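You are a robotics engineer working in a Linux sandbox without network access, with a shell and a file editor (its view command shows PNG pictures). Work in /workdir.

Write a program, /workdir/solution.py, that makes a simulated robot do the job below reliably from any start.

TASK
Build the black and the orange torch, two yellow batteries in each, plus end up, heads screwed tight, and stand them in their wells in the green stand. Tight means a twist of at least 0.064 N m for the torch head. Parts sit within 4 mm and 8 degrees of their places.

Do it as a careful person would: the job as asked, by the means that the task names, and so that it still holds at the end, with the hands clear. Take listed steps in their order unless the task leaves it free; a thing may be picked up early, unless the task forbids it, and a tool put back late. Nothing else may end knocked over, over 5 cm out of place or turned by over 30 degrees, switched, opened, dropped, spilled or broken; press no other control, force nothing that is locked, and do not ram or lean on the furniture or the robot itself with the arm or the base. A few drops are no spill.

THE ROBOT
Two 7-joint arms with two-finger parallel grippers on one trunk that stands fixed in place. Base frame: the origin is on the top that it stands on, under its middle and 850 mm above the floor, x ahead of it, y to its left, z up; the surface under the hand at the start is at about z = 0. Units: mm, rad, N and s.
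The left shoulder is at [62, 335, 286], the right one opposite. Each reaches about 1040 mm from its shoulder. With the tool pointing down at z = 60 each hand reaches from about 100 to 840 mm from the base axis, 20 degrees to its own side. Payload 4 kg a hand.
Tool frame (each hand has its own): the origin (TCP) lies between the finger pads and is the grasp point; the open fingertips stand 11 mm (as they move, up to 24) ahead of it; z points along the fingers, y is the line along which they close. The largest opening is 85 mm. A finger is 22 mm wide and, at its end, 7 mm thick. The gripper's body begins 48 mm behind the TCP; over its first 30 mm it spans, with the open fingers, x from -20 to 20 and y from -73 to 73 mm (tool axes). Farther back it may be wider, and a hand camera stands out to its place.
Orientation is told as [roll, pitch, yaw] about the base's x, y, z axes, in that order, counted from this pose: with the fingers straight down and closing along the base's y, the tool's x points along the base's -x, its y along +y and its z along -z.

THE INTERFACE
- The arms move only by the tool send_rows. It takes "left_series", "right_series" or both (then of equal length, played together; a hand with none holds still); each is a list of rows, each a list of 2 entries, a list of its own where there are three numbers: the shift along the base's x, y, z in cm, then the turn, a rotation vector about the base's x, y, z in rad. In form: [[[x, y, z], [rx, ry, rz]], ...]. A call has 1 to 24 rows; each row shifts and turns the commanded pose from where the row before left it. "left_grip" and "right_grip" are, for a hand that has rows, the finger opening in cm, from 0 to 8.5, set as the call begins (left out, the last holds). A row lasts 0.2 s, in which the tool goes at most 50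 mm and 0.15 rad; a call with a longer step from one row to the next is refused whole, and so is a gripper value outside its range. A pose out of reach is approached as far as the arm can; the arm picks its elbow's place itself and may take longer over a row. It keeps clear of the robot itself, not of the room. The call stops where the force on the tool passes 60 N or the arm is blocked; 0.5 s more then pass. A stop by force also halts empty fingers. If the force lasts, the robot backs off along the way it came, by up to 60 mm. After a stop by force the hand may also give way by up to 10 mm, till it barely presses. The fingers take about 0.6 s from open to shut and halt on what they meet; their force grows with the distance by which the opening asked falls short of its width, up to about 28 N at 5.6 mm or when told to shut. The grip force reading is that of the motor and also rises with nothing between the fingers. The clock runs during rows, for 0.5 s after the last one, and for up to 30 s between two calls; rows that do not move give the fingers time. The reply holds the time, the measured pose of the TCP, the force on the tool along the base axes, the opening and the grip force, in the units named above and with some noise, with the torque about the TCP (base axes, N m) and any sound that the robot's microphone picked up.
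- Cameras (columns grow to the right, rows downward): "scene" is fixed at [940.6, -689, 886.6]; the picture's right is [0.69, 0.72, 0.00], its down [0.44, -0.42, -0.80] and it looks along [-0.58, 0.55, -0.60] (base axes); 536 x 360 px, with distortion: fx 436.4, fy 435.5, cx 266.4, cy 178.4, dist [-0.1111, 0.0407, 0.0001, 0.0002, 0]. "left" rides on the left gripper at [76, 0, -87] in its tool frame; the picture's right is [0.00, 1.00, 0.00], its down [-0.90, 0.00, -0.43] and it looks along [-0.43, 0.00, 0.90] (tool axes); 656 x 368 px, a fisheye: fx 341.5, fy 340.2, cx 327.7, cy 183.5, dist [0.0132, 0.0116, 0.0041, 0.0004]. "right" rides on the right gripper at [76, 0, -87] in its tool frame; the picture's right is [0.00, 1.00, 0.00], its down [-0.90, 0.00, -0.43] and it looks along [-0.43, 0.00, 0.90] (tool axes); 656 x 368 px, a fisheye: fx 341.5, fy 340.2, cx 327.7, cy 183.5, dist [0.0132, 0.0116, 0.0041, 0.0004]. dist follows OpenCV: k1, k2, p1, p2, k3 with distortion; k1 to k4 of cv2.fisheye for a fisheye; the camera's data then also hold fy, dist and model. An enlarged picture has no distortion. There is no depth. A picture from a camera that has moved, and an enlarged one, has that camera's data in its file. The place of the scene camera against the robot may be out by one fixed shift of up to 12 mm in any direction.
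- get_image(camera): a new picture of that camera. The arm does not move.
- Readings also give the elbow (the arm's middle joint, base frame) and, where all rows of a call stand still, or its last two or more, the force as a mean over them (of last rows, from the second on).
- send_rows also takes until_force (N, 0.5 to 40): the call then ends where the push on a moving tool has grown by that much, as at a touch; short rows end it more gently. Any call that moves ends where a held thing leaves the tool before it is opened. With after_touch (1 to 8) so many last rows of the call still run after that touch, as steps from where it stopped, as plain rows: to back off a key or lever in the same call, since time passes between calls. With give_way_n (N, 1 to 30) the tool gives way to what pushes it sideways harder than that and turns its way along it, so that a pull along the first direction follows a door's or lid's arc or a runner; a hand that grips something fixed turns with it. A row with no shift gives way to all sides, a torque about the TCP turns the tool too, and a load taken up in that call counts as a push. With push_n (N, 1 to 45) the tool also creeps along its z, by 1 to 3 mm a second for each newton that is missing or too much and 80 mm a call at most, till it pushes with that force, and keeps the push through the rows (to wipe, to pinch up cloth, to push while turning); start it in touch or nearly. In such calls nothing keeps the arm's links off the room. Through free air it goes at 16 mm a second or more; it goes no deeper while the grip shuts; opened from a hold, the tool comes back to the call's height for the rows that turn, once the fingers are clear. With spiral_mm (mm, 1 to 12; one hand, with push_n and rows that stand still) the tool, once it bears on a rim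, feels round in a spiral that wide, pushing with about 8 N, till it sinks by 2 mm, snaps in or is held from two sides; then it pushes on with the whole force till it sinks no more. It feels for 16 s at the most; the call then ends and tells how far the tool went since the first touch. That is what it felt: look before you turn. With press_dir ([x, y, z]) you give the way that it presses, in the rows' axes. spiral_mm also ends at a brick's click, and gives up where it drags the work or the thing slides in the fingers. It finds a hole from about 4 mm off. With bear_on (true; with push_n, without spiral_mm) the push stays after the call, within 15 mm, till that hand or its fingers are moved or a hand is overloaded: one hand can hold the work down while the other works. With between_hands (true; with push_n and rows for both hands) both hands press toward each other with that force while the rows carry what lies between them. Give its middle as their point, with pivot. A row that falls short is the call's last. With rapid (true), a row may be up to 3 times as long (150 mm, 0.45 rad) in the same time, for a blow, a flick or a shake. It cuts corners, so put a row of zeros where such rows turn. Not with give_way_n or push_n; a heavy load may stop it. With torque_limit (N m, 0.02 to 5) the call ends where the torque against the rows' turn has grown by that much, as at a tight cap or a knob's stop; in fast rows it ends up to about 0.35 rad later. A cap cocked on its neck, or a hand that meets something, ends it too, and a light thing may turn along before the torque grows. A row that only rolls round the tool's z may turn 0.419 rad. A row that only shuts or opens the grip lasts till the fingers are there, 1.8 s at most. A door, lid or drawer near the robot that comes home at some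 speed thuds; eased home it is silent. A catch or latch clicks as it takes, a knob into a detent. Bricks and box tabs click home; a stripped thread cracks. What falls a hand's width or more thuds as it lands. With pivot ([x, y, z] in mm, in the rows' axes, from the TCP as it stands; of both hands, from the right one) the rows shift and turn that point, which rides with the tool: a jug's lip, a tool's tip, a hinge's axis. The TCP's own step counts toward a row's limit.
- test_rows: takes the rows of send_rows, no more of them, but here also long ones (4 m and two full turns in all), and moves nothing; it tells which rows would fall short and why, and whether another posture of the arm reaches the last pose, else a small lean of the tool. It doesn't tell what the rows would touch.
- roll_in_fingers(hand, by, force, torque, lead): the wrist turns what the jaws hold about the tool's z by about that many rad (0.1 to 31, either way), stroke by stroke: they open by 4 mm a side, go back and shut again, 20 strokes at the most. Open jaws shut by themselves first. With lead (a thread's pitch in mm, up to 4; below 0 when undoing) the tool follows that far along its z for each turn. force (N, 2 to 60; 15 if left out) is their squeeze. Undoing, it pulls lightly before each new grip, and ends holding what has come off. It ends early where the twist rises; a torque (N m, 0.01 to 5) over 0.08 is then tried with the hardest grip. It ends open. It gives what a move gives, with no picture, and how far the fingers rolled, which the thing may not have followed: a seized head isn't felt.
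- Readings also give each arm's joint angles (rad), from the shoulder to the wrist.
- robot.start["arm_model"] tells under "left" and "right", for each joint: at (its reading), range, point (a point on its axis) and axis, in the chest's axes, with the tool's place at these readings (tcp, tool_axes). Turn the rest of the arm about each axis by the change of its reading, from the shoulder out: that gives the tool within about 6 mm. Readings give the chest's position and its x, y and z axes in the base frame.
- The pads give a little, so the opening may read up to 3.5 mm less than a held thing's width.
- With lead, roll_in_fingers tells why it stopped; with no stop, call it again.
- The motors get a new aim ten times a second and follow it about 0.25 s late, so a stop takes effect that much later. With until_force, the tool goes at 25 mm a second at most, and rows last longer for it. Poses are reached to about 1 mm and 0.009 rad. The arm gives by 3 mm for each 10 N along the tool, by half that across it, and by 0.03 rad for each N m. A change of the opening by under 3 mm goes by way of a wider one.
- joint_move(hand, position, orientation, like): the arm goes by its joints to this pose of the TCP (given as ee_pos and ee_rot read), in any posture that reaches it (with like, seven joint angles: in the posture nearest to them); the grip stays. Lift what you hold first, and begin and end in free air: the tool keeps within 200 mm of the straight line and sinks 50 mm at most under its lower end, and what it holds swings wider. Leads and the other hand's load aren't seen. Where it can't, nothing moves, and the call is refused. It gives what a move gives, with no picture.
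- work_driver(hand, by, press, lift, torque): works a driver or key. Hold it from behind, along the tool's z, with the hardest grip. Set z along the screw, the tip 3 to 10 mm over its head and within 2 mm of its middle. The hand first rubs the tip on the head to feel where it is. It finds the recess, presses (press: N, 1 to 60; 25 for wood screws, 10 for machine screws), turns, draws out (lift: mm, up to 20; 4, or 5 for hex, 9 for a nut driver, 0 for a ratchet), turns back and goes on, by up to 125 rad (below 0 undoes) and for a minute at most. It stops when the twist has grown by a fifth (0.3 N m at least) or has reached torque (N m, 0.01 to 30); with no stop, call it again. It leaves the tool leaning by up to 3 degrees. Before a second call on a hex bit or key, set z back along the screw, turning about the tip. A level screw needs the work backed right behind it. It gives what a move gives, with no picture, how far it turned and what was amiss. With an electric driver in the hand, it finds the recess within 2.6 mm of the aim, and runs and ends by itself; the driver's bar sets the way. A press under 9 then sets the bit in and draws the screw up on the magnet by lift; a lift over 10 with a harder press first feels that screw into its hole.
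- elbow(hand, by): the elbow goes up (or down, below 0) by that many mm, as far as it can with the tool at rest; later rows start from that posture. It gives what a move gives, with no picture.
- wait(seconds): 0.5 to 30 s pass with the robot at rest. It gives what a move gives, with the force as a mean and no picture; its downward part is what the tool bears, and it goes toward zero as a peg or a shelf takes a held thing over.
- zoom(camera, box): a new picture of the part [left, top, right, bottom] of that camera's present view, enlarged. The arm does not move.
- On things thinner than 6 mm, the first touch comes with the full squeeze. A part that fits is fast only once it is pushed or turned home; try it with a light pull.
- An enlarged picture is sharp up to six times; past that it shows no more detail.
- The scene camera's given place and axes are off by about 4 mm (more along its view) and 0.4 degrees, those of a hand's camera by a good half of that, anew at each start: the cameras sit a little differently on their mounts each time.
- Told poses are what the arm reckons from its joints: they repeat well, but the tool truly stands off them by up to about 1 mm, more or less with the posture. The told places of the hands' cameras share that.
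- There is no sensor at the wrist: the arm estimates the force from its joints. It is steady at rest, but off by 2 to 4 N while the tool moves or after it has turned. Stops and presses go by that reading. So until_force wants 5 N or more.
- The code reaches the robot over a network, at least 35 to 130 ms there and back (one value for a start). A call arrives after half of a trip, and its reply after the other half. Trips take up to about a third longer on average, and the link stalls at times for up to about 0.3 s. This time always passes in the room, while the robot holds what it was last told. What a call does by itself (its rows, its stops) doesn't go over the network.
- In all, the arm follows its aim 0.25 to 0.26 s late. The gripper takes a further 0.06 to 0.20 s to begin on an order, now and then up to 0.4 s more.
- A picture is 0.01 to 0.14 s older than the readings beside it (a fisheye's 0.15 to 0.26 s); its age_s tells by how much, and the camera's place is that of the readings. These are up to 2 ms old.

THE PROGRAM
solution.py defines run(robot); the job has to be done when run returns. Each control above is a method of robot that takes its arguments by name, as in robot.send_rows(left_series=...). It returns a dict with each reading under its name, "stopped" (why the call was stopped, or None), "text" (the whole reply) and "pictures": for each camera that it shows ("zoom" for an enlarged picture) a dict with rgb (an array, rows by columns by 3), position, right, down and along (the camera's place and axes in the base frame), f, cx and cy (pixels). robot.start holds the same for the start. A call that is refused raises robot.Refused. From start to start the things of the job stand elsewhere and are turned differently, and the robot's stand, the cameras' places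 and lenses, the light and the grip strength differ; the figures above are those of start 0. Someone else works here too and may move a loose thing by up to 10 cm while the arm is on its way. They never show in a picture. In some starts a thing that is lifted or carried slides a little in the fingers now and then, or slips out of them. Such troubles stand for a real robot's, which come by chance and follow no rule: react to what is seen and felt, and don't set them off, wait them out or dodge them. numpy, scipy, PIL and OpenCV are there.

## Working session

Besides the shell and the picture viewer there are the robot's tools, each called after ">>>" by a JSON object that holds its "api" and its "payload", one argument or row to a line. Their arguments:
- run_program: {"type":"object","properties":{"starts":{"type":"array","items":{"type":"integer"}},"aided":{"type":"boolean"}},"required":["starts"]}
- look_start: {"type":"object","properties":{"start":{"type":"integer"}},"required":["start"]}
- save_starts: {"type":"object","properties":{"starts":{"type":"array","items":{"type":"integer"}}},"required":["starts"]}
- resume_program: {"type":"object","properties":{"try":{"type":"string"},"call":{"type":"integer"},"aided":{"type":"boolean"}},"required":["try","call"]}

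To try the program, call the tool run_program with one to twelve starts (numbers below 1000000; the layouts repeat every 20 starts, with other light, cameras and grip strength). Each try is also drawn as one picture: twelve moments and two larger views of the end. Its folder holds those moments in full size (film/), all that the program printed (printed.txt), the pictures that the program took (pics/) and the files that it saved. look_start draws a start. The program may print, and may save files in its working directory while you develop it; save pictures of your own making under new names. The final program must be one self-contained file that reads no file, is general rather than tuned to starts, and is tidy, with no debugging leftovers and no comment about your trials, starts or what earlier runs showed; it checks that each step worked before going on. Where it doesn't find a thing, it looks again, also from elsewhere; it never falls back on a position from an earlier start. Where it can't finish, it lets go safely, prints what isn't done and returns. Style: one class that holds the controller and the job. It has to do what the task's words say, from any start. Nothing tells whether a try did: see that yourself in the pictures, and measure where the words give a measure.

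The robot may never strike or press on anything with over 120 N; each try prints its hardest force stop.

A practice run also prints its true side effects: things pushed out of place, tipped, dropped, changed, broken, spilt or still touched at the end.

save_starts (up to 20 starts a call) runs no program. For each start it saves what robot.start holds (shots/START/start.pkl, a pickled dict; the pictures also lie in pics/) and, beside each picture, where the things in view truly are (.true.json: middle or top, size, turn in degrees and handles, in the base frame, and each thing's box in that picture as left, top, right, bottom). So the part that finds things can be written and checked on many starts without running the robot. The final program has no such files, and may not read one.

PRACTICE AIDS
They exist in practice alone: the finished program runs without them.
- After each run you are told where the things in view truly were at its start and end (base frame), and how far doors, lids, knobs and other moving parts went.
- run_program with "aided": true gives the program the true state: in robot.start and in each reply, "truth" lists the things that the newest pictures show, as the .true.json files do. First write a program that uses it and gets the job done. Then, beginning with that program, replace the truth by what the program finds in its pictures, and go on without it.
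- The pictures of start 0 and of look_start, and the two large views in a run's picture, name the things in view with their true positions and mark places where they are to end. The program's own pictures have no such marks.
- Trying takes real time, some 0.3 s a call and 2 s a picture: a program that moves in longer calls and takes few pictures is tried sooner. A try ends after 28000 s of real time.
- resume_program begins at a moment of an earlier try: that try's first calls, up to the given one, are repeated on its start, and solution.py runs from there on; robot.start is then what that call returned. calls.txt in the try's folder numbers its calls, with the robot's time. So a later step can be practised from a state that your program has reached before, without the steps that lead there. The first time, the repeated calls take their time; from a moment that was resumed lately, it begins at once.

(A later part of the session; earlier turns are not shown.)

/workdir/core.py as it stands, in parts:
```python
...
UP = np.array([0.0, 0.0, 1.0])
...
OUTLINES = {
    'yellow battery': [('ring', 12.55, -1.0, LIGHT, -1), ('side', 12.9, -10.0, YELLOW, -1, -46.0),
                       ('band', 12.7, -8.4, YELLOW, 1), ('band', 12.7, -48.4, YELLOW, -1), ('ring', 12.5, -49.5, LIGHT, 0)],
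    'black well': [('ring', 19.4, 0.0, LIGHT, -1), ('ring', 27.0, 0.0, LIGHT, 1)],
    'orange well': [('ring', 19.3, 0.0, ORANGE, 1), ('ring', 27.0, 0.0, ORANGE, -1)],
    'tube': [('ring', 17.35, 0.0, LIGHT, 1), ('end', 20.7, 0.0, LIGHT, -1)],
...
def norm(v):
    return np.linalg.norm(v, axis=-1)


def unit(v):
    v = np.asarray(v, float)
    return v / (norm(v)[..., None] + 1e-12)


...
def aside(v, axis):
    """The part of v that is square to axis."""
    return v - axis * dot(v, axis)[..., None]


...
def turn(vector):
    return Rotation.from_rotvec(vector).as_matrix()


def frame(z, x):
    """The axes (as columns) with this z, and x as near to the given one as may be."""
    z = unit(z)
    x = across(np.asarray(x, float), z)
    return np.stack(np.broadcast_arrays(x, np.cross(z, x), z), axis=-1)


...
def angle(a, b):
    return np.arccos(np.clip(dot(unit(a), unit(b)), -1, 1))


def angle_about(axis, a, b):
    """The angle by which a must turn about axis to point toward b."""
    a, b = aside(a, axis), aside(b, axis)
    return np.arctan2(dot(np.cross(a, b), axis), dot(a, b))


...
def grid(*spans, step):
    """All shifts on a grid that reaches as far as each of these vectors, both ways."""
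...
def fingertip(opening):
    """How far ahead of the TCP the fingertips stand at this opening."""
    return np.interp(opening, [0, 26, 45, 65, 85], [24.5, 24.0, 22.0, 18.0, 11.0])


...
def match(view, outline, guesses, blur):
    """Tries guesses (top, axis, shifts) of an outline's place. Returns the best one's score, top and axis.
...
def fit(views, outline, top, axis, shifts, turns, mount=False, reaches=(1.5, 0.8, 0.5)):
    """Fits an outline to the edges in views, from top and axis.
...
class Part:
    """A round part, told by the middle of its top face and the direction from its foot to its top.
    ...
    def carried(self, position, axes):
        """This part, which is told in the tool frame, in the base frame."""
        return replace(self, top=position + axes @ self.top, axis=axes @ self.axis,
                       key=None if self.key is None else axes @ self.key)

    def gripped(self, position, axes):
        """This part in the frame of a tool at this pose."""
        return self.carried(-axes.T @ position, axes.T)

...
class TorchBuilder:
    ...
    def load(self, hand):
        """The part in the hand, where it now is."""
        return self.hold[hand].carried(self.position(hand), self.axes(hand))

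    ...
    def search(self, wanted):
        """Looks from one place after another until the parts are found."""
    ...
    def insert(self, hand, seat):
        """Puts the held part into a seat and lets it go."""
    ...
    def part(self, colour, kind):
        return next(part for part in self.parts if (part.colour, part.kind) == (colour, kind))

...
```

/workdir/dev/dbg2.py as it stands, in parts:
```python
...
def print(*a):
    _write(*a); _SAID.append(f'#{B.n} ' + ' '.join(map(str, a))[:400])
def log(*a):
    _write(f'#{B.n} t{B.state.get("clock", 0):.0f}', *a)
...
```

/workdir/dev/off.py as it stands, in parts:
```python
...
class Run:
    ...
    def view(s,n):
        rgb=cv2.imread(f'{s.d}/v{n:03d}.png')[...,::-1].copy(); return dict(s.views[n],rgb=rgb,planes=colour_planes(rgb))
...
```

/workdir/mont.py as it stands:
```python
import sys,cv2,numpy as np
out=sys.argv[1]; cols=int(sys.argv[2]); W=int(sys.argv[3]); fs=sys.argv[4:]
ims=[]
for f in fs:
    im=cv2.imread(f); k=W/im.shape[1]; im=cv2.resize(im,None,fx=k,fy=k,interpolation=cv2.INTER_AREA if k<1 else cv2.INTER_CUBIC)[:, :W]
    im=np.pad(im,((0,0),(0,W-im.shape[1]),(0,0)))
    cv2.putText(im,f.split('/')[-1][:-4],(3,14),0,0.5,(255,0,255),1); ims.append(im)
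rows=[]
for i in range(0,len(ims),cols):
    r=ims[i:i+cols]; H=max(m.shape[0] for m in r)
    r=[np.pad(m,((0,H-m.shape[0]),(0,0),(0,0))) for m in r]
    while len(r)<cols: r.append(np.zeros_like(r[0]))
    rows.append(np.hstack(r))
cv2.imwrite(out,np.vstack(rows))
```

```bash
cd /workdir && tail -c +29001 src/e_job.py; cat src/f_run.py; cat dev/dbg2.py dev/r0.py; cat mkdev.sh mk.sh lg.sh st.sh; cat dev/off.py; ls; ls dev
```

```text
def run(robot):
    TorchBuilder(robot).work()


# ---- development only ----
import pickle, time as _time, traceback, os
np.set_printoptions(precision=2, suppress=True, linewidth=200)
B = None
class _P(pickle.Pickler):
    def persistent_id(self, o): return o.__name__ if o is Part or o is Seat else None
class _U(pickle.Unpickler):
    def persistent_load(self, n): return globals()[n]
_print = print; _LOG = []; _SAID = []
def _write(*a):
    if not _LOG: _LOG.append(open('log.txt', 'w'))
    _print(*a, file=_LOG[0], flush=True)
def print(*a):
    _write(*a); _SAID.append(f'#{B.n} ' + ' '.join(map(str, a))[:400])
def log(*a):
    _write(f'#{B.n} t{B.state.get("clock", 0):.0f}', *a)
def draw(view, outline, top, axis, im=None, col=(255, 0, 255)):
    im = view['rgb'].copy() if im is None else im
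    for p in contour_in(view, outline, top, axis)[1]:
        cv2.circle(im, (int(p[0] * 16), int(p[1] * 16)), 16, col, -1, cv2.LINE_AA, 4)
    return im
_fit = fit; FITS = []
def fit(views, outline, top, axis, *a, **k):
    f = _fit(views, outline, top, axis, *a, **k)
    name = next(n for n, o in OUTLINES.items() if o is outline)
    if not B.quiet or f.share > .45:
        log(f'      fit {name} top {f.top} axis {f.axis.round(3)} share {f.share:.2f} n {f.count}')
        B.k += 1; FITS.append((B.n, name, f.top, f.axis, f.share, len(views)))
        im = draw(views[0], outline, f.top, f.axis)
        cv2.putText(im, f'{B.n} {name} {f.share:.2f}', (5, 25), 0, .8, (255, 0, 0), 2)
        cv2.imwrite(f'f{B.n:03d}_{B.k:03d}.jpg', im[..., ::-1])
    return f
class Dev(TorchBuilder):
    n = 0; k = 0; quiet = False; verbose = True; nest_level = 0
    def call(self, control, **a):
        self.n += 1
        try:
            r = super().call(control, **a)
        except Trouble as t:
            log('REFUSED', control, t); raise
        l = self.state
        if 'truth' in r and control in ('zoom', 'get_image'):
            self.truths[self.n] = r['truth']
        if control not in ('zoom', 'get_image'):
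            for h in [h for h in HANDS if h + '_series' in a or a.get('hand') == h] or HANDS:
                log(f"        {control[:4]} {h[0]} n{len(a.get(h+'_series',[]))} p{l[h+'_ee_pos']} F{l[h+'_wrist_force']} w{l[h+'_grip_width']} g{l[h+'_grasp_force']} e{norm(self.posture(h,self.position(h),self.axes(h)[:,2])[0]-l[h+'_elbow']):.0f} q{np.round(l[h+'_joint angles'],1).tolist() if len(a.get(h+'_series',[0]*9))>3 else ''}",
                    {k: v for k, v in a.items() if 'series' not in k and k not in ('hand', 'press_dir', 'position', 'orientation', 'like')} or '', ('STOP ' + l['stopped']) if l['stopped'] else '')
            ex = [x for x in r['text'].split('\n') if not x.startswith(('clock', 'left_', 'right_', 'chest', 'left joints allow', 'right joints allow', 'stopped'))]
            ex = [x for x in ex if not x.startswith('hardest')]
            if ex: log('        >>', ex)
            if any('leant' in x or 'struck' in x for x in ex): print(ex)
        return r
    def make_view(self, camera, picture):
        v = super().make_view(camera, picture)
        self.views[self.n] = {k: x for k, x in v.items() if k not in ('planes', 'rgb')}
        if self.n: cv2.imwrite(f'v{self.n:03d}.png', v['rgb'][..., ::-1])
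        return v
    def recognise(self, *a):
        self.quiet = True
        try: return super().recognise(*a)
        finally: self.quiet = False
    def snap(self, tag):
        d = {k: v for k, v in self.__dict__.items() if k not in ('robot', 'views', 'truths')}
        d['state'] = {k: v for k, v in d['state'].items() if k != 'pictures'}
        d['camera'] = {c: {k: x for k, x in v.items() if k != 'planes'} for c, v in d['camera'].items()}
        with open(f's{self.n:03d}_{tag}.pkl', 'wb') as f: _P(f).dump(d)
def _short(x):
    if isinstance(x, Part): return f'<{x} {x.top} {x.axis}>'
    if isinstance(x, Seat): return f'<seat {x.outline} {x.top}>'
    if isinstance(x, Grasp): return f'<grasp {x.hand} {x.position} z{x.axes[:,2]} x{x.axes[:,0]} o{x.opening} {x.direct}>'
    if isinstance(x, Fit): return f'<fit {x.top} {x.axis.round(3)} {x.share:.2f} m{x.mount.round(4)}>'
    if isinstance(x, (list, tuple)): return '[' + ' '.join(map(_short, x[:8])) + ']'
    if isinstance(x, dict) or callable(x): return '.'
    if isinstance(x, np.ndarray): return str(x) if x.size < 4 else '..'
    return f'{x:.2f}' if isinstance(x, float) else str(x)
def _wrap(name, snap=False):
    inner = getattr(Dev, name)
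    def f(self, *a, **k):
        if snap: self.snap(name)
        log(' ' * self.nest_level + name, *map(_short, a)); self.nest_level += 1
        try:
            r = inner(self, *a, **k)
            if r is not None: log(' ' * self.nest_level + '=', _short(r))
            if name == 'gauge': log(' ' * self.nest_level + 'hold', _short(self.hold[a[0]]), self.hold[a[0]].key)
            if name == 'examine': log(' ' * self.nest_level + 'key', a[1].key)
            if name == 'calibrate': log('camera', self.camera[a[0]]['eye'])
            return r
        finally: self.nest_level -= 1
    setattr(Dev, name, f)
for _n in ('mount_barrel', 'load_batteries', 'fit_head', 'stand', 'bring'): _wrap(_n, True)
for _n in ('spot_wells calibrate search recognise examine confirm sits count_batteries gauge plan_grasp take pick hand_over lower '
           'feel_in insert set_down screw withdraw examine_end turn_in put_down lay_down').split(): _wrap(_n)
_wr = Dev.winding_route
def _winding(self, *a):
    r = _wr(self, *a); log(' ' * self.nest_level + 'winding_route', a[0], a[1], None if r is None else len(r[0])); return r
Dev.winding_route = _winding
def begin(robot, snap=None):
    global B
    Dev.views = {}; Dev.truths = {}
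    if snap:
        B = Dev.__new__(Dev); B.__dict__.update(_U(open(snap, 'rb')).load()); B.robot = robot; B.nest_level = 0
        B.state = {**B.state, **robot.start}
    else:
        B = Dev(robot)
    return B
def finish():
    pickle.dump((B.views, B.truths, FITS), open('views.pkl', 'wb'))
    log('END cpu', round(_time.process_time()))
    _print('\n'.join(x[:90] if len(_SAID) > 4 and 'Traceback' not in x else x for x in (_SAID if len(_SAID) < 9 else _SAID[:5] + _SAID[-3:])))
def run(robot):
    b = begin(robot)
    try:
        b.work()
    except Exception:
        print(traceback.format_exc())
    finish()
sh mk.sh; cat core.py dev/dbg2.py dev/${1:-r0}.py > solution.py; python3 -c "import solution"
cat src/a_head.py src/b_vision.py src/c_control.py src/d_find.py src/e_job.py > core.py
cat core.py src/f_run.py > final.py
# lg.sh run [from] [to] : log without motion lines
f=$(ls -d runs/$1*)/log.txt
[ -f $f ] || f=$(dirname $f)/printed.txt
awk -v a=${2:-0} -v b=${3:-99999} '{ if (substr($1,1,1)=="#") n=substr($1,2)+0; if (n>=a && n<=b) print }' $f
# st.sh run [from] [to]: step lines only
sh lg.sh $1 $2 $3 | grep -v '^#[0-9]* t[0-9]*         ' | cut -c1-170
import sys,pickle,glob; sys.path.insert(0,'/workdir')
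from core import *
np.set_printoptions(precision=2,suppress=True,linewidth=200)
class Run:
    def __init__(s,k):
        s.d=glob.glob(f'/workdir/runs/{k}*')[0]; x=pickle.load(open(s.d+'/views.pkl','rb')); s.views,s.truths=x[:2]; s.fits=x[2] if len(x)>2 else []
    def view(s,n):
        rgb=cv2.imread(f'{s.d}/v{n:03d}.png')[...,::-1].copy(); return dict(s.views[n],rgb=rgb,planes=colour_planes(rgb))
def rows(views,outline,top,axis,reach=1.2):
    out=[]
    for row in outline:
        m=[];st=[]
        for v in views:
            if len(contour_in(v,[row],top,axis)[0])==0: continue
            p,n,f,s=edge_points(v,[row],top,axis,reach); m+=list(dot(f-project(v,p),n)/pixels_per_mm(v,top)); st+=list(s)
        m=np.array(m); out.append(f'{row[0]}{row[1]}@{row[2]}: n{len(m)} '+(f'{np.median(m):+.2f} ±{np.median(abs(m-np.median(m))):.2f} s{np.median(st):.2f}' if len(m) else ''))
    return ' | '.join(out)
def draw(view,outline,top,axis,im=None,col=(255,0,255)):
    im=view['rgb'].copy() if im is None else im
    for p in contour_in(view,outline,top,axis)[1]: cv2.circle(im,(int(p[0]*16),int(p[1]*16)),16,col,-1,cv2.LINE_AA,4)
    return im
def sheet(ims,cols,size=500,name='/workdir/v/m.png'):
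    ims=[cv2.resize(i,(size,size*i.shape[0]//i.shape[1]),interpolation=cv2.INTER_AREA) for i in ims]; ims=[np.pad(i,((0,size-i.shape[0]),(0,0),(0,0))) for i in ims]; ims+=[0*ims[0]]*(-len(ims)%cols)
    cv2.imwrite(name,np.vstack([np.hstack(ims[i:i+cols]) for i in range(0,len(ims),cols)])[...,::-1])
core.py
dev
final.py
lg.sh
mk.sh
mk2.sh
mkdev.sh
mockall.sh
mont.py
pics
runs
shots
solution.py
src
src_bak1
src_bak2
src_bak3
st.sh
start0
tl.py
v
cal.py
cal2.py
core_old.py
dbg.py
dbg2.py
e1.py
e2.py
e3.py
e4.py
e5.py
e6.py
e7.py
e8.py
ed.py
ex.py
lib.py
mock.py
mock2.py
off.py
ortho.py
r0.py
r1.py
rect.py
reg.pkl
reg1.py
reg2.py
t1.py
t10.py
t11.py
t12.py
t13.py
t14.py
t15.py
t16.py
t17.py
t18.py
t19.py
t2.py
t3.py
t4.py
t5.py
t6.py
t7.py
t8.py
t9.py
```

```bash
cd /workdir && ls runs | tail -40; sh st.sh 018_start52 160 230; python3 - <<'E'
import sys; sys.path.insert(0,'dev')
from off import *
r=Run('018_start52')
print(r.truths[173])
print(r.views[173].keys())
E
```

```text
013_start22
013_start35
014_start40
014_start41
014_start42
014_start43
014_start44
014_start45
014_start46
014_start47
014_start48
014_start49
014_start50
014_start51
015_start50
016_start50
017_start52
017_start53
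017_start54
017_start55
017_start56
017_start57
017_start58
017_start59
017_start60
017_start61
017_start64
017_start65
018_start52
018_start55
018_start57
018_start60
018_start62
018_start63
018_start64
018_start66
018_start67
018_start68
018_start69
018_start70
#161 t249 stand black
#161 t249  bring <black torch [395.95 210.17 242.63] [ 0.07 -0.12  0.99]> <seat black well [ 445.13 -231.86   39.96]> .
#161 t249   pick <black torch [395.95 210.17 242.63] [ 0.07 -0.12  0.99]> <seat black well [ 445.13 -231.86   39.96]>
#161 t249    plan_grasp <black torch [395.95 210.17 242.63] [ 0.07 -0.12  0.99]> <seat black well [ 445.13 -231.86   39.96]>
#161 t249     = <grasp right [396.05 210.01 243.96] z[-0.2   0.34 -0.92] x[ 0.46 -0.8  -0.39] o62.6 True>
#162 t251    examine right <black torch [395.95 210.17 242.63] [ 0.07 -0.12  0.99]>
#163 t251       fit black lens top [394.46 209.33 242.58] axis [ 0.07 -0.12  0.99] share 0.80 n 153
#163 t251     key None
#163 t251    plan_grasp <black torch [394.49 209.29 242.63] [ 0.07 -0.12  0.99]> <seat black well [ 445.13 -231.86   39.96]>
#163 t251     = <grasp right [394.58 209.13 243.96] z[-0.2   0.34 -0.92] x[ 0.46 -0.8  -0.39] o62.6 True>
#168 t257    take right <black torch [394.49 209.29 242.63] [ 0.07 -0.12  0.99]> <black torch [394.49 209.29 242.63] [ 0.07 -0.12  0.99]>
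#169 t258     = True
#170 t261   insert right <seat black well [ 445.13 -231.86   39.96]>
#172 t267    gauge right
#173 t267       fit black torch top [ 456.93 -209.99  220.77] axis [-0.01 -0.02  1.  ] share 0.43 n 242
#173 t267       fit black torch top [ 462.62 -199.98  211.44] axis [-0.09 -0.15  0.98] share 0.57 n 259
#173 t267     = True
#173 t267     hold <black torch [-7.78 -0.07 14.86] [-0.09 -0.   -1.  ]> None
#174 t267       fit black well top [ 444.69 -233.1    40.  ] axis [-0. -0.  1.] share 1.00 n 220
#177 t272    lower right <seat black well [ 444.7  -233.09   39.96]> 35.50
#179 t276     = 11.15
#179 t276    feel_in right <seat black well [ 444.7  -233.09   39.96]>
#180 t293    lower right <seat black well [ 444.7  -233.09   39.96]> 35.50
#181 t294     = 11.27
#181 t294    feel_in right <seat black well [ 444.7  -233.09   39.96]>
#182 t311    lower right <seat black well [ 444.7  -233.09   39.96]> 35.50
#183 t312     = 11.35
#183 t312    feel_in right <seat black well [ 444.7  -233.09   39.96]>
#184 t330    lower right <seat black well [ 444.7  -233.09   39.96]> 35.50
#185 t331     = 11.18
the black torch did not go into the black well
#186 t333   insert right <seat black well [ 444.7  -233.09   39.96]>
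#187 t334    gauge right
#188 t334       fit black torch top [ 457.06 -184.65  221.52] axis [0.01 0.04 1.  ] share 0.65 n 254
#188 t334       fit black torch top [ 455.37 -190.91  228.17] axis [0.02 0.09 0.99] share 0.80 n 245
#188 t334     = True
#188 t334     hold <black torch [-1.88 -0.14  6.02] [-0.18  0.   -0.98]> None
#189 t334       fit black well top [ 444.34 -233.51   39.97] axis [ 0. -0.  1.] share 0.88 n 204
#191 t337    lower right <seat black well [ 444.34 -233.51   39.96]> 35.50
#193 t340     = 3.42
#193 t340    feel_in right <seat black well [ 444.34 -233.51   39.96]>
#194 t358    lower right <seat black well [ 444.34 -233.51   39.96]> 35.50
#195 t359     = 3.34
#195 t359    feel_in right <seat black well [ 444.34 -233.51   39.96]>
#196 t376    lower right <seat black well [ 444.34 -233.51   39.96]> 35.50
#197 t377     = 3.43
#197 t377    feel_in right <seat black well [ 444.34 -233.51   39.96]>
#198 t394    lower right <seat black well [ 444.34 -233.51   39.96]> 35.50
#199 t395     = 3.52
the black torch did not go into the black well
#200 t396   put_down right <seat black well [ 444.34 -233.51   39.96]>
#200 t396    set_down right <seat black well [ 444.34 -233.51   39.96]>
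#200 t396     plan_grasp <black torch [ 330. -180.  142.] [0. 0. 1.]> <seat black well [ 444.34 -233.51   39.96]>
#200 t396      = <grasp right [ 330.   -180.    141.25] z[-0.  0. -1.] x[ 0.26 -0.97  0.  ] o62.6 True>
#201 t399     gauge right
#202 t399       fit black torch top [ 329.85 -180.81  180.43] axis [0.   0.01 1.  ] share 0.77 n 245
#202 t399      = True
#202 t399      hold <black torch [-1.71 -0.17  5.59] [-0.2   0.   -0.98]> None
#206 t402     lower right <seat None [ 330. -180.    0.]> 4
#207 t404      = 2.03
#209 t406   pick <black torch [ 330.55 -179.5   142.  ] [0. 0. 1.]> <seat black well [ 444.34 -233.51   39.96]>
#209 t406    plan_grasp <black torch [ 330.55 -179.5   142.  ] [0. 0. 1.]> <seat black well [ 444.34 -233.51   39.96]>
#209 t406     = <grasp right [ 330.55 -179.5   141.25] z[ 0.  0. -1.] x[-0. -1.  0.] o62.6 True>
#210 t408    examine right <black torch [ 330.55 -179.5   142.  ] [0. 0. 1.]>
#211 t408       fit black torch top [ 327.26 -189.84  141.93] axis [0. 0. 1.] share 0.91 n 255
#211 t408       fit black torch top [ 326.42 -184.87   -0.01] axis [ 0.  0. -1.] share 0.41 n 125
#211 t408     key None
#211 t408    plan_grasp <black torch [ 327.26 -189.87  142.  ] [0. 0. 1.]> <seat black well [ 444.34 -233.51   39.96]>
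#211 t408     = <grasp right [ 327.26 -189.87  141.25] z[ 0.  0. -1.] x[-0. -1.  0.] o62.6 True>
#216 t414    take right <black torch [ 327.26 -189.87  142.  ] [0. 0. 1.]> <black torch [ 327.26 -189.87  142.  ] [0. 0. 1.]>
#217 t415     = True
#218 t416   insert right <seat black well [ 444.34 -233.51   39.96]>
#219 t419    gauge right
#220 t419       fit black torch top [ 451.98 -208.91  217.82] axis [ 0.01 -0.01  1.  ] share 0.85 n 239
#220 t419     = True
#220 t419     hold <black torch [-0.57 -0.24  0.19] [-0. -0. -1.]> None
#221 t419       fit black well top [ 444.07 -233.04   39.89] axis [0. 0. 1.] share 1.00 n 177
#223 t421    lower right <seat black well [ 444.07 -233.06   39.96]> 35.50
#224 t426     = 35.14
#226 t428   sits <black torch [ 327.26 -189.87  142.  ] [0. 0. 1.]> <seat black well [ 444.07 -233.06   39.96]> 34.00
#226 t428    confirm <black torch [ 444.07 -233.06  147.96] [0. 0. 1.]>
#228 t429       fit black lens top [ 444.73 -234.21  147.91] axis [0. 0. 1.] share 0.96 n 152
#228 t429     = True
#228 t429    = True
#228 t429 mount_barrel orange
#228 t429  bring <orange barrel [  45.42 -108.93  122.  ] [0. 0. 1.]> <seat tube [391.81 214.94 209.17]> .
#228 t429   pick <orange barrel [  45.42 -108.93  122.  ] [0. 0. 1.]> <seat tube [391.81 214.94 209.17]>
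#228 t429    plan_grasp <orange barrel [  45.42 -108.93  122.  ] [0. 0. 1.]> <seat tube [391.81 214.94 209.17]>
#228 t429     = <grasp right [  45.42 -108.93  124.32] z[-0.13 -0.23 -0.97] x[ 0.48  0.84 -0.26] o53.0 True>
[{'name': 'torch barrel', 'centre': [457.0, -207.0, 141.0], 'size': [33.0, 34.0, 122.0], 'yaw': -149.0, 'tilt': 1, 'foot_top_z': [79.0, 202.0]}, {'name': 'long life battery', 'centre': [457.0, -208.0, 121.0], 'size': [26.0, 26.0, 50.0], 'yaw': 48.0, 'tilt': 1, 'foot_top_z': [95.0, 146.0]}, {'name': 'long life battery', 'centre': [457.0, -209.0, 171.0], 'size': [26.0, 26.0, 50.0], 'yaw': 118.0, 'tilt': 1, 'foot_top_z': [145.0, 196.0]}, {'name': 'torch barrel', 'centre': [47.0, -109.0, 61.0], 'size': [33.0, 34.0, 122.0], 'yaw': 66.0, 'tilt': 0, 'foot_top_z': [0.0, 122.0]}, {'name': 'long life battery', 'centre': [139.0, -204.0, 25.0], 'size': [26.0, 26.0, 50.0], 'yaw': -114.0, 'tilt': 0, 'foot_top_z': [0.0, 50.0]}, {'name': 'long life battery', 'centre': [176.0, -69.0, 25.0], 'size': [26.0, 26.0, 50.0], 'yaw': 141.0, 'tilt': 0, 'foot_top_z': [0.0, 50.0]}, {'name': 'torch head', 'centre': [458.0, -209.0, 207.0], 'size': [43.0, 43.0, 30.0], 'yaw': 172.0, 'tilt': 1, 'foot_top_z': [191.0, 222.0]}, {'name': 'torch head', 'centre': [242.0, -157.0, 15.0], 'size': [43.0, 43.0, 30.0], 'yaw': -32.0, 'tilt': 0, 'foot_top_z': [0.0, 30.0]}, {'name': 'black torch switch', 'centre': [448.0, -191.0, 159.0], 'handles': [[447.0, -190.0, 159.0]], 'moves': 'slides', 'axis': [0.01, -0.01, 1.0], 'now': -0.0, 'shut_open': [0.0, 7.0]}, {'name': 'torch head', 'centre': [550.0, -358.0, 135.0], 'size': [43.0, 43.0, 30.0], 'yaw': -82.0, 'tilt': 0, 'foot_top_z': [120.0, 150.0]}, {'name': 'torch', 'centre': [549.0, -358.0, 69.0], 'size': [33.0, 34.0, 122.0], 'yaw': -82.0, 'tilt': 0, 'foot_top_z':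 [8.0, 130.0]}, {'name': 'alkaline battery', 'centre': [347.0, -296.0, 29.0], 'size': [26.0, 26.0, 50.0], 'yaw': -40.0, 'tilt': 0, 'foot_top_z': [4.0, 54.0]}, {'name': 'torch head', 'centre': [550.0, -423.0, 135.0], 'size': [43.0, 43.0, 30.0], 'yaw': -102.0, 'tilt': 0, 'foot_top_z': [120.0, 150.0]}, {'name': 'zinc carbon battery', 'centre': [347.0, -353.0, 29.0], 'size': [26.0, 26.0, 50.0], 'yaw': -15.0, 'tilt': 0, 'foot_top_z': [4.0, 54.0]}, {'name': 'rechargeable battery', 'centre': [295.0, -294.0, 29.0], 'size': [26.0, 26.0, 50.0], 'yaw': -90.0, 'tilt': 0, 'foot_top_z': [4.0, 54.0]}, {'name': 'torch bulb', 'centre': [615.0, -93.0, 40.0], 'size': [12.0, 12.0, 29.0], 'yaw': 160.0, 'tilt': 96, 'foot_top_z': [31.0, 49.0]}]
dict_keys(['position', 'right', 'down', 'along', 'f', 'cx', 'cy', 'age_s', 'tcp', 'tool', 'opening', 'eye', 'axes'])
```

```bash
cd /workdir && python3 mont.py v/m.png 3 520 runs/018_start52/f173_*.jpg runs/018_start52/v173.png runs/018_start52/f188_*.jpg runs/018_start52/f220_*.jpg
```

```text
(no output)
```

View /workdir/v/m.png

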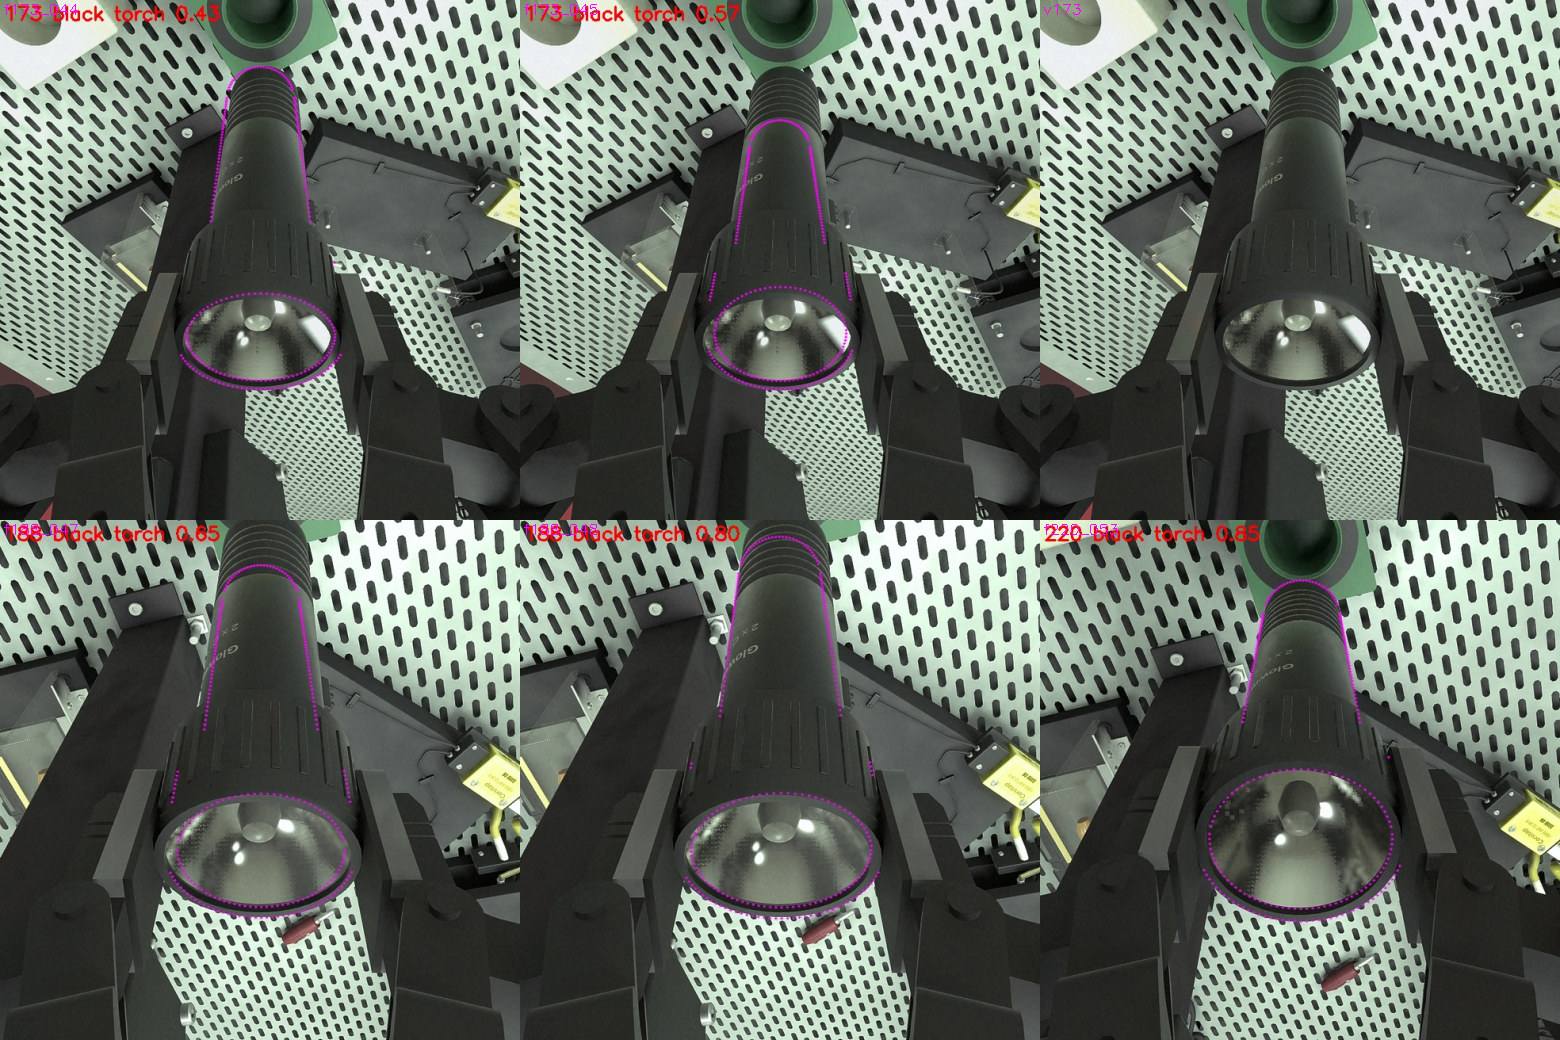

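```bash
cd /workdir && cat > dev/g1.py <<'E'
# collects all gauge calls of runs 017/018
import sys,re,glob,pickle; sys.path.insert(0,'dev')
from off import *
num=lambda s:np.array([float(x) for x in s.split()])
cases=[]
for d in sorted(glob.glob('runs/01[4789]_*')+glob.glob('runs/02*')):
    k=d.split('/')[1]
    try: L=open(d+'/log.txt').read().split('\n'); r=Run(k)
    except Exception as e: continue
    grasp={}; hold={}; first={}; pos={}
    for i,l in enumerate(L):
        m=re.search(r'= <grasp (\w+) \[(.*?)\] z\[(.*?)\] x\[(.*?)\]',l)
        if m: grasp[m[1]]=(num(m[2]),frame(num(m[3]),num(m[4])))
        m=re.search(r' take (\w+) <(\w+) (\w+) .*> <\w+ \w+ \[(.*?)\] \[(.*?)\]>',l)
        if m:
            h=m[1]
            p=Part(m[2],m[3],num(m[4]),unit(num(m[5])))
            if h in grasp and norm(grasp[h][0]-p.top)<30:
                q=p.gripped(*grasp[h]); q.top=q.top*[1,0,1]; q.axis=unit(q.axis*[1,0,1]); hold[h]=first[h]=q
            else: hold[h]=first[h]=Part(m[2],m[3],np.array([0,0,fingertip(2*p.radius)-23]),-UP) if True else None
        m=re.search(r'#(\d+) t\d+ +gauge (\w+)',l)
        if m:
            n=int(m[1])+1; h=m[2]; fits=[]; res=None
            for l2 in L[i+1:i+6]:
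                mm=re.search(r'fit .* top \[(.*?)\] axis \[(.*?)\] share (\S+)',l2)
                if mm and l2.startswith(f'#{n} '): fits.append(float(mm[3]))
                mm=re.search(r'hold <(\w+) (\w+) \[(.*?)\] \[(.*?)\]>',l2)
                if mm: res=Part(mm[1],mm[2],num(mm[3]),unit(num(mm[4]))); break
            if res is None or h not in hold or n not in r.views: continue
            v=r.views[n]
            got=res.carried(v['tcp'],v['tool'])
            names={'battery':['long life battery'],'barrel':['torch barrel'],'head':['torch head'],'torch':['torch barrel']}[res.kind]
            T=[t for t in r.truths.get(n,[]) if t['name'] in names]
            ref=got.middle if res.kind!='torch' else got.top-81*got.axis
            t=min(T,key=lambda t:norm(np.array(t['centre'])-ref)) if T else None
            tc=np.array(t['centre']) if t and norm(np.array(t['centre'])-ref)<30 else None
            cases.append(dict(k=k,n=n,hand=h,prior=hold[h],first=first[h],res=res,shares=fits,truth=tc))
            err=None if tc is None else (ref-tc)@v['tool']
            flag='' if err is None or norm(err-[1.2,0,0])<2.5 else 'BAD'
            if len(fits)>1 or flag or fits[0]<0.7: print(k,n,res,fits,'prior',hold[h].top,hold[h].axis,'res',res.top,res.axis,'err',err,flag)
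            hold[h]=res
pickle.dump([{**c,**{x:(c[x].colour,c[x].kind,c[x].top,c[x].axis) for x in ('prior','first','res')}} for c in cases],open('dev/gauges.pkl','wb'))
print(len(cases))
E
sh mk.sh; python3 dev/g1.py
```

```text
017_start52 169 black torch [0.63, 0.62] prior [ 0.36 -0.    1.29] [-0.26  0.   -0.96] res [-0.07  0.1   3.  ] [-0.24 -0.   -0.97] err [ 0.77 -0.33 -0.27] 
017_start53 160 black torch [0.64, 0.58] prior [0.35 0.   1.3 ] [-0.26  0.   -0.96] res [-0.69  0.03  2.65] [-0.26  0.   -0.97] err [-0.94 -0.59  0.75] 
017_start54 185 orange barrel [0.95] prior [0.59 0.   2.24] [-0.25  0.   -0.97] res [ 0.22 -0.21  3.28] [-0.25  0.   -0.97] err [-1.73 -1.11  0.98] BAD
017_start55 214 black torch [0.76] prior [ 0.    0.   -0.75] [-0.  0. -1.] res [0.8  0.1  0.96] [-0. -0. -1.] err [-1.75 -0.81  1.78] BAD
017_start56 166 black torch [0.87] prior [-0.   -0.   -0.75] [ 0.  0. -1.] res [-1.53 -0.13  1.  ] [ 0.01 -0.   -1.  ] err [-0.88  0.    1.89] BAD
017_start56 311 orange torch [0.92] prior [ 0.   -0.   -0.75] [ 0.  0. -1.] res [-1.13 -0.13  1.34] [-0.  0. -1.] err [-1.57  0.86  2.03] BAD
017_start58 185 orange barrel [0.97] prior [0.61 0.   2.24] [-0.26 -0.   -0.97] res [-0.28  0.1   3.37] [-0.26  0.   -0.97] err [-0.63 -0.55  2.13] BAD
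017_start58 290 orange torch [0.82] prior [0.88 0.   1.53] [-0.5   0.   -0.87] res [0.11 0.04 2.61] [-0.51  0.   -0.86] err [-2.05 -0.69  0.75] BAD
017_start59 282 orange torch [0.88] prior [-0.35  0.    1.3 ] [ 0.26 -0.   -0.97] res [-1.52  0.09  2.39] [ 0.26  0.   -0.97] err [-0.1   0.32  2.15] BAD
017_start61 176 orange barrel [0.98] prior [0.   0.   0.26] [ 0.  0. -1.] res [-1.79  0.02  0.87] [ 0.01  0.   -1.  ] err [-1.2   1.21 -0.07] BAD
017_start61 297 orange torch [0.93] prior [ 0.   -0.   -0.75] [ 0.  0. -1.] res [-1.72  0.01  0.42] [-0.    0.01 -1.  ] err [-0.94  0.93  1.01] BAD
017_start64 332 orange torch [0.86] prior [-0.35  0.    1.29] [ 0.26 -0.   -0.97] res [-1.53 -0.11  3.2 ] [ 0.26 -0.   -0.97] err [-0.71  0.23  1.97] BAD
017_start65 126 black head [0.93] prior [ 0.    0.   -0.75] [-0. -0. -1.] res [-0.3   0.03  0.01] [ 0. -0. -1.] err [-1.19  0.79  1.6 ] BAD
018_start52 173 black torch [0.43, 0.57] prior [ 0.36 -0.    1.29] [-0.26  0.   -0.96] res [-7.78 -0.07 14.86] [-0.09 -0.   -1.  ] err [-20.01  -1.65  15.13] BAD
018_start52 188 black torch [0.65, 0.8] prior [-7.78 -0.07 14.86] [-0.09 -0.   -1.  ] res [-1.88 -0.14  6.02] [-0.18  0.   -0.98] err [-7.07 -1.72  5.13] BAD
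018_start52 202 black torch [0.77] prior [-1.88 -0.14  6.02] [-0.18  0.   -0.98] res [-1.71 -0.17  5.59] [-0.2   0.   -0.98] err [-5.74 -0.76  4.71] BAD
018_start60 117 yellow battery [0.86] prior [-12.15  -0.22  15.14] [-1.    0.   -0.02] res [-12.15  -0.41  15.39] [-1.    0.   -0.03] err [ 0.32 -0.42  2.47] BAD
018_start63 227 orange barrel [0.88] prior [0.59 0.   2.24] [-0.25  0.   -0.97] res [ 0.92 -0.06  2.93] [-0.24 -0.   -0.97] err [-0.22  0.24  2.44] BAD
018_start64 166 black torch [0.75] prior [0.35 0.   1.3 ] [-0.26  0.   -0.96] res [-1.05 -0.13  3.28] [-0.25  0.   -0.97] err [-1.27 -0.26  2.19] BAD
018_start64 297 orange torch [0.94] prior [-0.35  0.    1.29] [ 0.26 -0.   -0.97] res [-1.73 -0.17  2.3 ] [ 0.27 -0.01 -0.96] err [-0.7   0.13  1.73] BAD
018_start67 172 black torch [0.91] prior [-0.    0.   -0.75] [-0.  0. -1.] res [-0.48  0.27  0.11] [ 0.  0. -1.] err [-0.89  0.41  2.51] BAD
018_start67 196 orange barrel [0.95] prior [ 1.32 -0.    2.29] [-0.5   0.   -0.87] res [-0.    0.29  3.96] [-0.5  -0.   -0.87] err [-1.15  0.43  1.68] BAD
182
```

```bash
cd /workdir && nproc && cat > dev/g2.py <<'E'
import sys,pickle,time; sys.path.insert(0,'dev')
from off import *
from multiprocessing import Pool
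cv2.setNumThreads(1)
cases=pickle.load(open('dev/gauges.pkl','rb'))
def old(view,part,by_top=True):
    pivot,closing=view['tcp'],view['tool'][:,1]
    outline, side = OUTLINES[str(part)], np.cross(closing, part.axis)
    turns = np.array([0.03 * closing, 0.003 * side])
    found = fit([view], outline, part.top, part.axis, np.array([side, 0.2 * closing, 4 * part.axis]), turns, reaches=(3.0, 1.5, 0.8, 0.5))
    if found.share < 0.7:
        shifts = grid(9 * side, 20 * part.axis, step=1.0)
        sag = angle_about(closing, part.axis, UP) * by_top
        pivoted = np.arange(min(sag, 0) - 0.45, max(sag, 0) + 0.45, 2 / part.length)
        guesses = [(pivot + rotation @ (part.top - pivot), rotation @ part.axis, shifts) for rotation in turn(np.outer(pivoted, closing))]
        _, top, axis = match(view, outline, guesses, 1.0)
        slid = fit([view], outline, top, axis, np.array([4 * side, 0.2 * closing, 4 * axis]), 2 * turns)
        found = slid if slid.share > found.share + 0.1 else found
    return found
def new(view,part,by_top=True):
    pivot,closing=view['tcp'],view['tool'][:,1]
    outline, side = OUTLINES[str(part)], np.cross(closing, part.axis)
    sag = angle_about(closing, part.axis, UP) * by_top
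    step=1.5/part.length
    def attempt(turns,shifts):
        guesses=[(pivot + r @ (part.top - pivot), r @ part.axis, shifts) for r in turn(turns)]
        _,top,axis=match(view,outline,guesses,1.0)
        f=fit([view],outline,top,axis,np.array([2*side,0.3*closing,4*axis]),np.array([0.03*closing,0.01*side]))
        return match(view,outline,[(f.top,f.axis,np.zeros((1,3)))],0.7)[0],f
    s,found=attempt(grid(0.025*closing,0.025*side,step=step),grid(2.1*side,3.1*part.axis,step=1.0))
    if found.share<0.75:
        s2,slid=attempt(grid((0.45+abs(sag)/2)*closing,0.012*side,step=step)+sag/2*closing,grid(9*side,20*part.axis,step=1.0))
        if s2>s+0.1*abs(s): found=slid
    return found
def one(a):
    c,meth,pert=a
    v=Run(c['k']).view(c['n']); mk=lambda t:Part(t[0],t[1],t[2].copy(),t[3].copy())
    ref=mk(c['res']); prior=mk(c['first'])
    if c['k']=='018_start52' and c['n'] in(173,188,202): ref=Part('black','torch',np.array([-.3,0,2.5]),unit([-.25,0.012,-.97]))
    if norm(prior.top-ref.top)>6 or angle(prior.axis,ref.axis)>.1: prior=ref
    rng=np.random.default_rng(c['n'])
    if pert:
        R=turn(np.array([0,rng.uniform(-1,1)*pert[1],0])); R=turn(np.cross([0,1,0],prior.axis)*rng.uniform(-1,1)*pert[2])@R
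        prior=Part(prior.colour,prior.kind,R@(prior.top+prior.axis*rng.uniform(0,pert[0])),R@prior.axis)
    t=time.process_time()
    f=globals()[meth](v,prior.carried(v['tcp'],v['tool']),norm(prior.top)<norm(prior.foot))
    got=Part(ref.colour,ref.kind,f.top,f.axis).gripped(v['tcp'],v['tool'])
    return c['k'],c['n'],str(ref),f.share,norm(aside(got.foot-ref.foot,ref.axis)),(got.foot-ref.foot)@ref.axis,time.process_time()-t
if __name__=='__main__':
  with Pool(4) as P:
    for pert in eval(sys.argv[2]):
        for meth in sys.argv[1].split(','):
            R=P.map(one,[(c,meth,pert) for c in cases])
            bad=[r for r in R if r[4]>1.8 or abs(r[5])>3 or r[3]<.4]
            print(meth,pert,'bad',len(bad),'median err %.2f share %.2f cpu %.1f max %.1f'%(np.median([r[4] for r in R]),np.median([r[3] for r in R]),np.mean([r[6] for r in R]),max(r[6] for r in R)))
            for r in bad[:14]: print('   ',r[0],r[1],r[2],'%.2f %.1f %.1f'%r[3:6])
E
OMP_NUM_THREADS=1 timeout 570 python3 dev/g2.py old,new "[None,(6,.1,.015)]"
```

```text
2
old None bad 3 median err 0.20 share 0.93 cpu 0.0 max 0.8
    018_start52 173 black torch 0.62 33.5 4.8
    018_start52 188 black torch 0.79 3.1 -0.6
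    018_start52 202 black torch 0.70 2.2 -0.6
new None bad 5 median err 0.27 share 0.93 cpu 0.1 max 2.9
    017_start59 164 black torch 0.76 0.9 3.6
    018_start52 173 black torch 0.60 30.8 -4.5
    018_start52 188 black torch 0.81 3.4 0.5
    018_start52 202 black torch 0.84 3.0 -1.2
    018_start63 208 black torch 0.83 0.5 3.4
old (6, 0.1, 0.015) bad 16 median err 0.38 share 0.92 cpu 0.2 max 0.9
    017_start55 214 black torch 0.73 1.6 -8.7
    017_start55 343 orange torch 0.73 5.3 1.4
    017_start56 66 yellow battery 0.76 2.3 0.9
    017_start58 86 yellow battery 0.74 1.8 -4.2
    017_start59 164 black torch 0.77 0.8 3.7
    017_start59 186 orange barrel 0.72 0.9 4.4
    017_start61 152 black torch 0.76 4.6 1.3
    018_start52 173 black torch 0.54 9.6 1.8
    018_start52 188 black torch 0.80 3.1 0.3
    018_start52 202 black torch 0.78 2.3 0.2
    018_start60 117 yellow battery 0.70 2.0 0.0
    018_start63 208 black torch 0.82 0.5 3.5
    018_start63 327 orange torch 0.77 4.2 0.9
    018_start64 166 black torch 0.62 28.9 -2.4
new (6, 0.1, 0.015) bad 15 median err 0.32 share 0.92 cpu 0.4 max 3.5
    017_start52 169 black torch 0.56 31.3 0.1
    017_start54 215 yellow battery 0.78 1.9 0.7
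    017_start55 214 black torch 0.75 7.7 1.1
    017_start56 66 yellow battery 0.76 2.0 0.3
    017_start56 249 yellow battery 0.79 2.7 1.3
    017_start59 164 black torch 0.77 7.6 2.3
    017_start65 184 orange barrel 0.78 5.9 -1.0
    018_start52 173 black torch 0.67 4.6 -1.0
    018_start52 188 black torch 0.79 3.3 0.4
    018_start52 202 black torch 0.77 2.9 0.2
    018_start63 208 black torch 0.83 0.5 3.5
    018_start64 166 black torch 0.45 17.9 3.7
    018_start66 110 yellow battery 0.79 2.4 0.7
    018_start67 101 yellow battery 0.80 1.9 0.8
```

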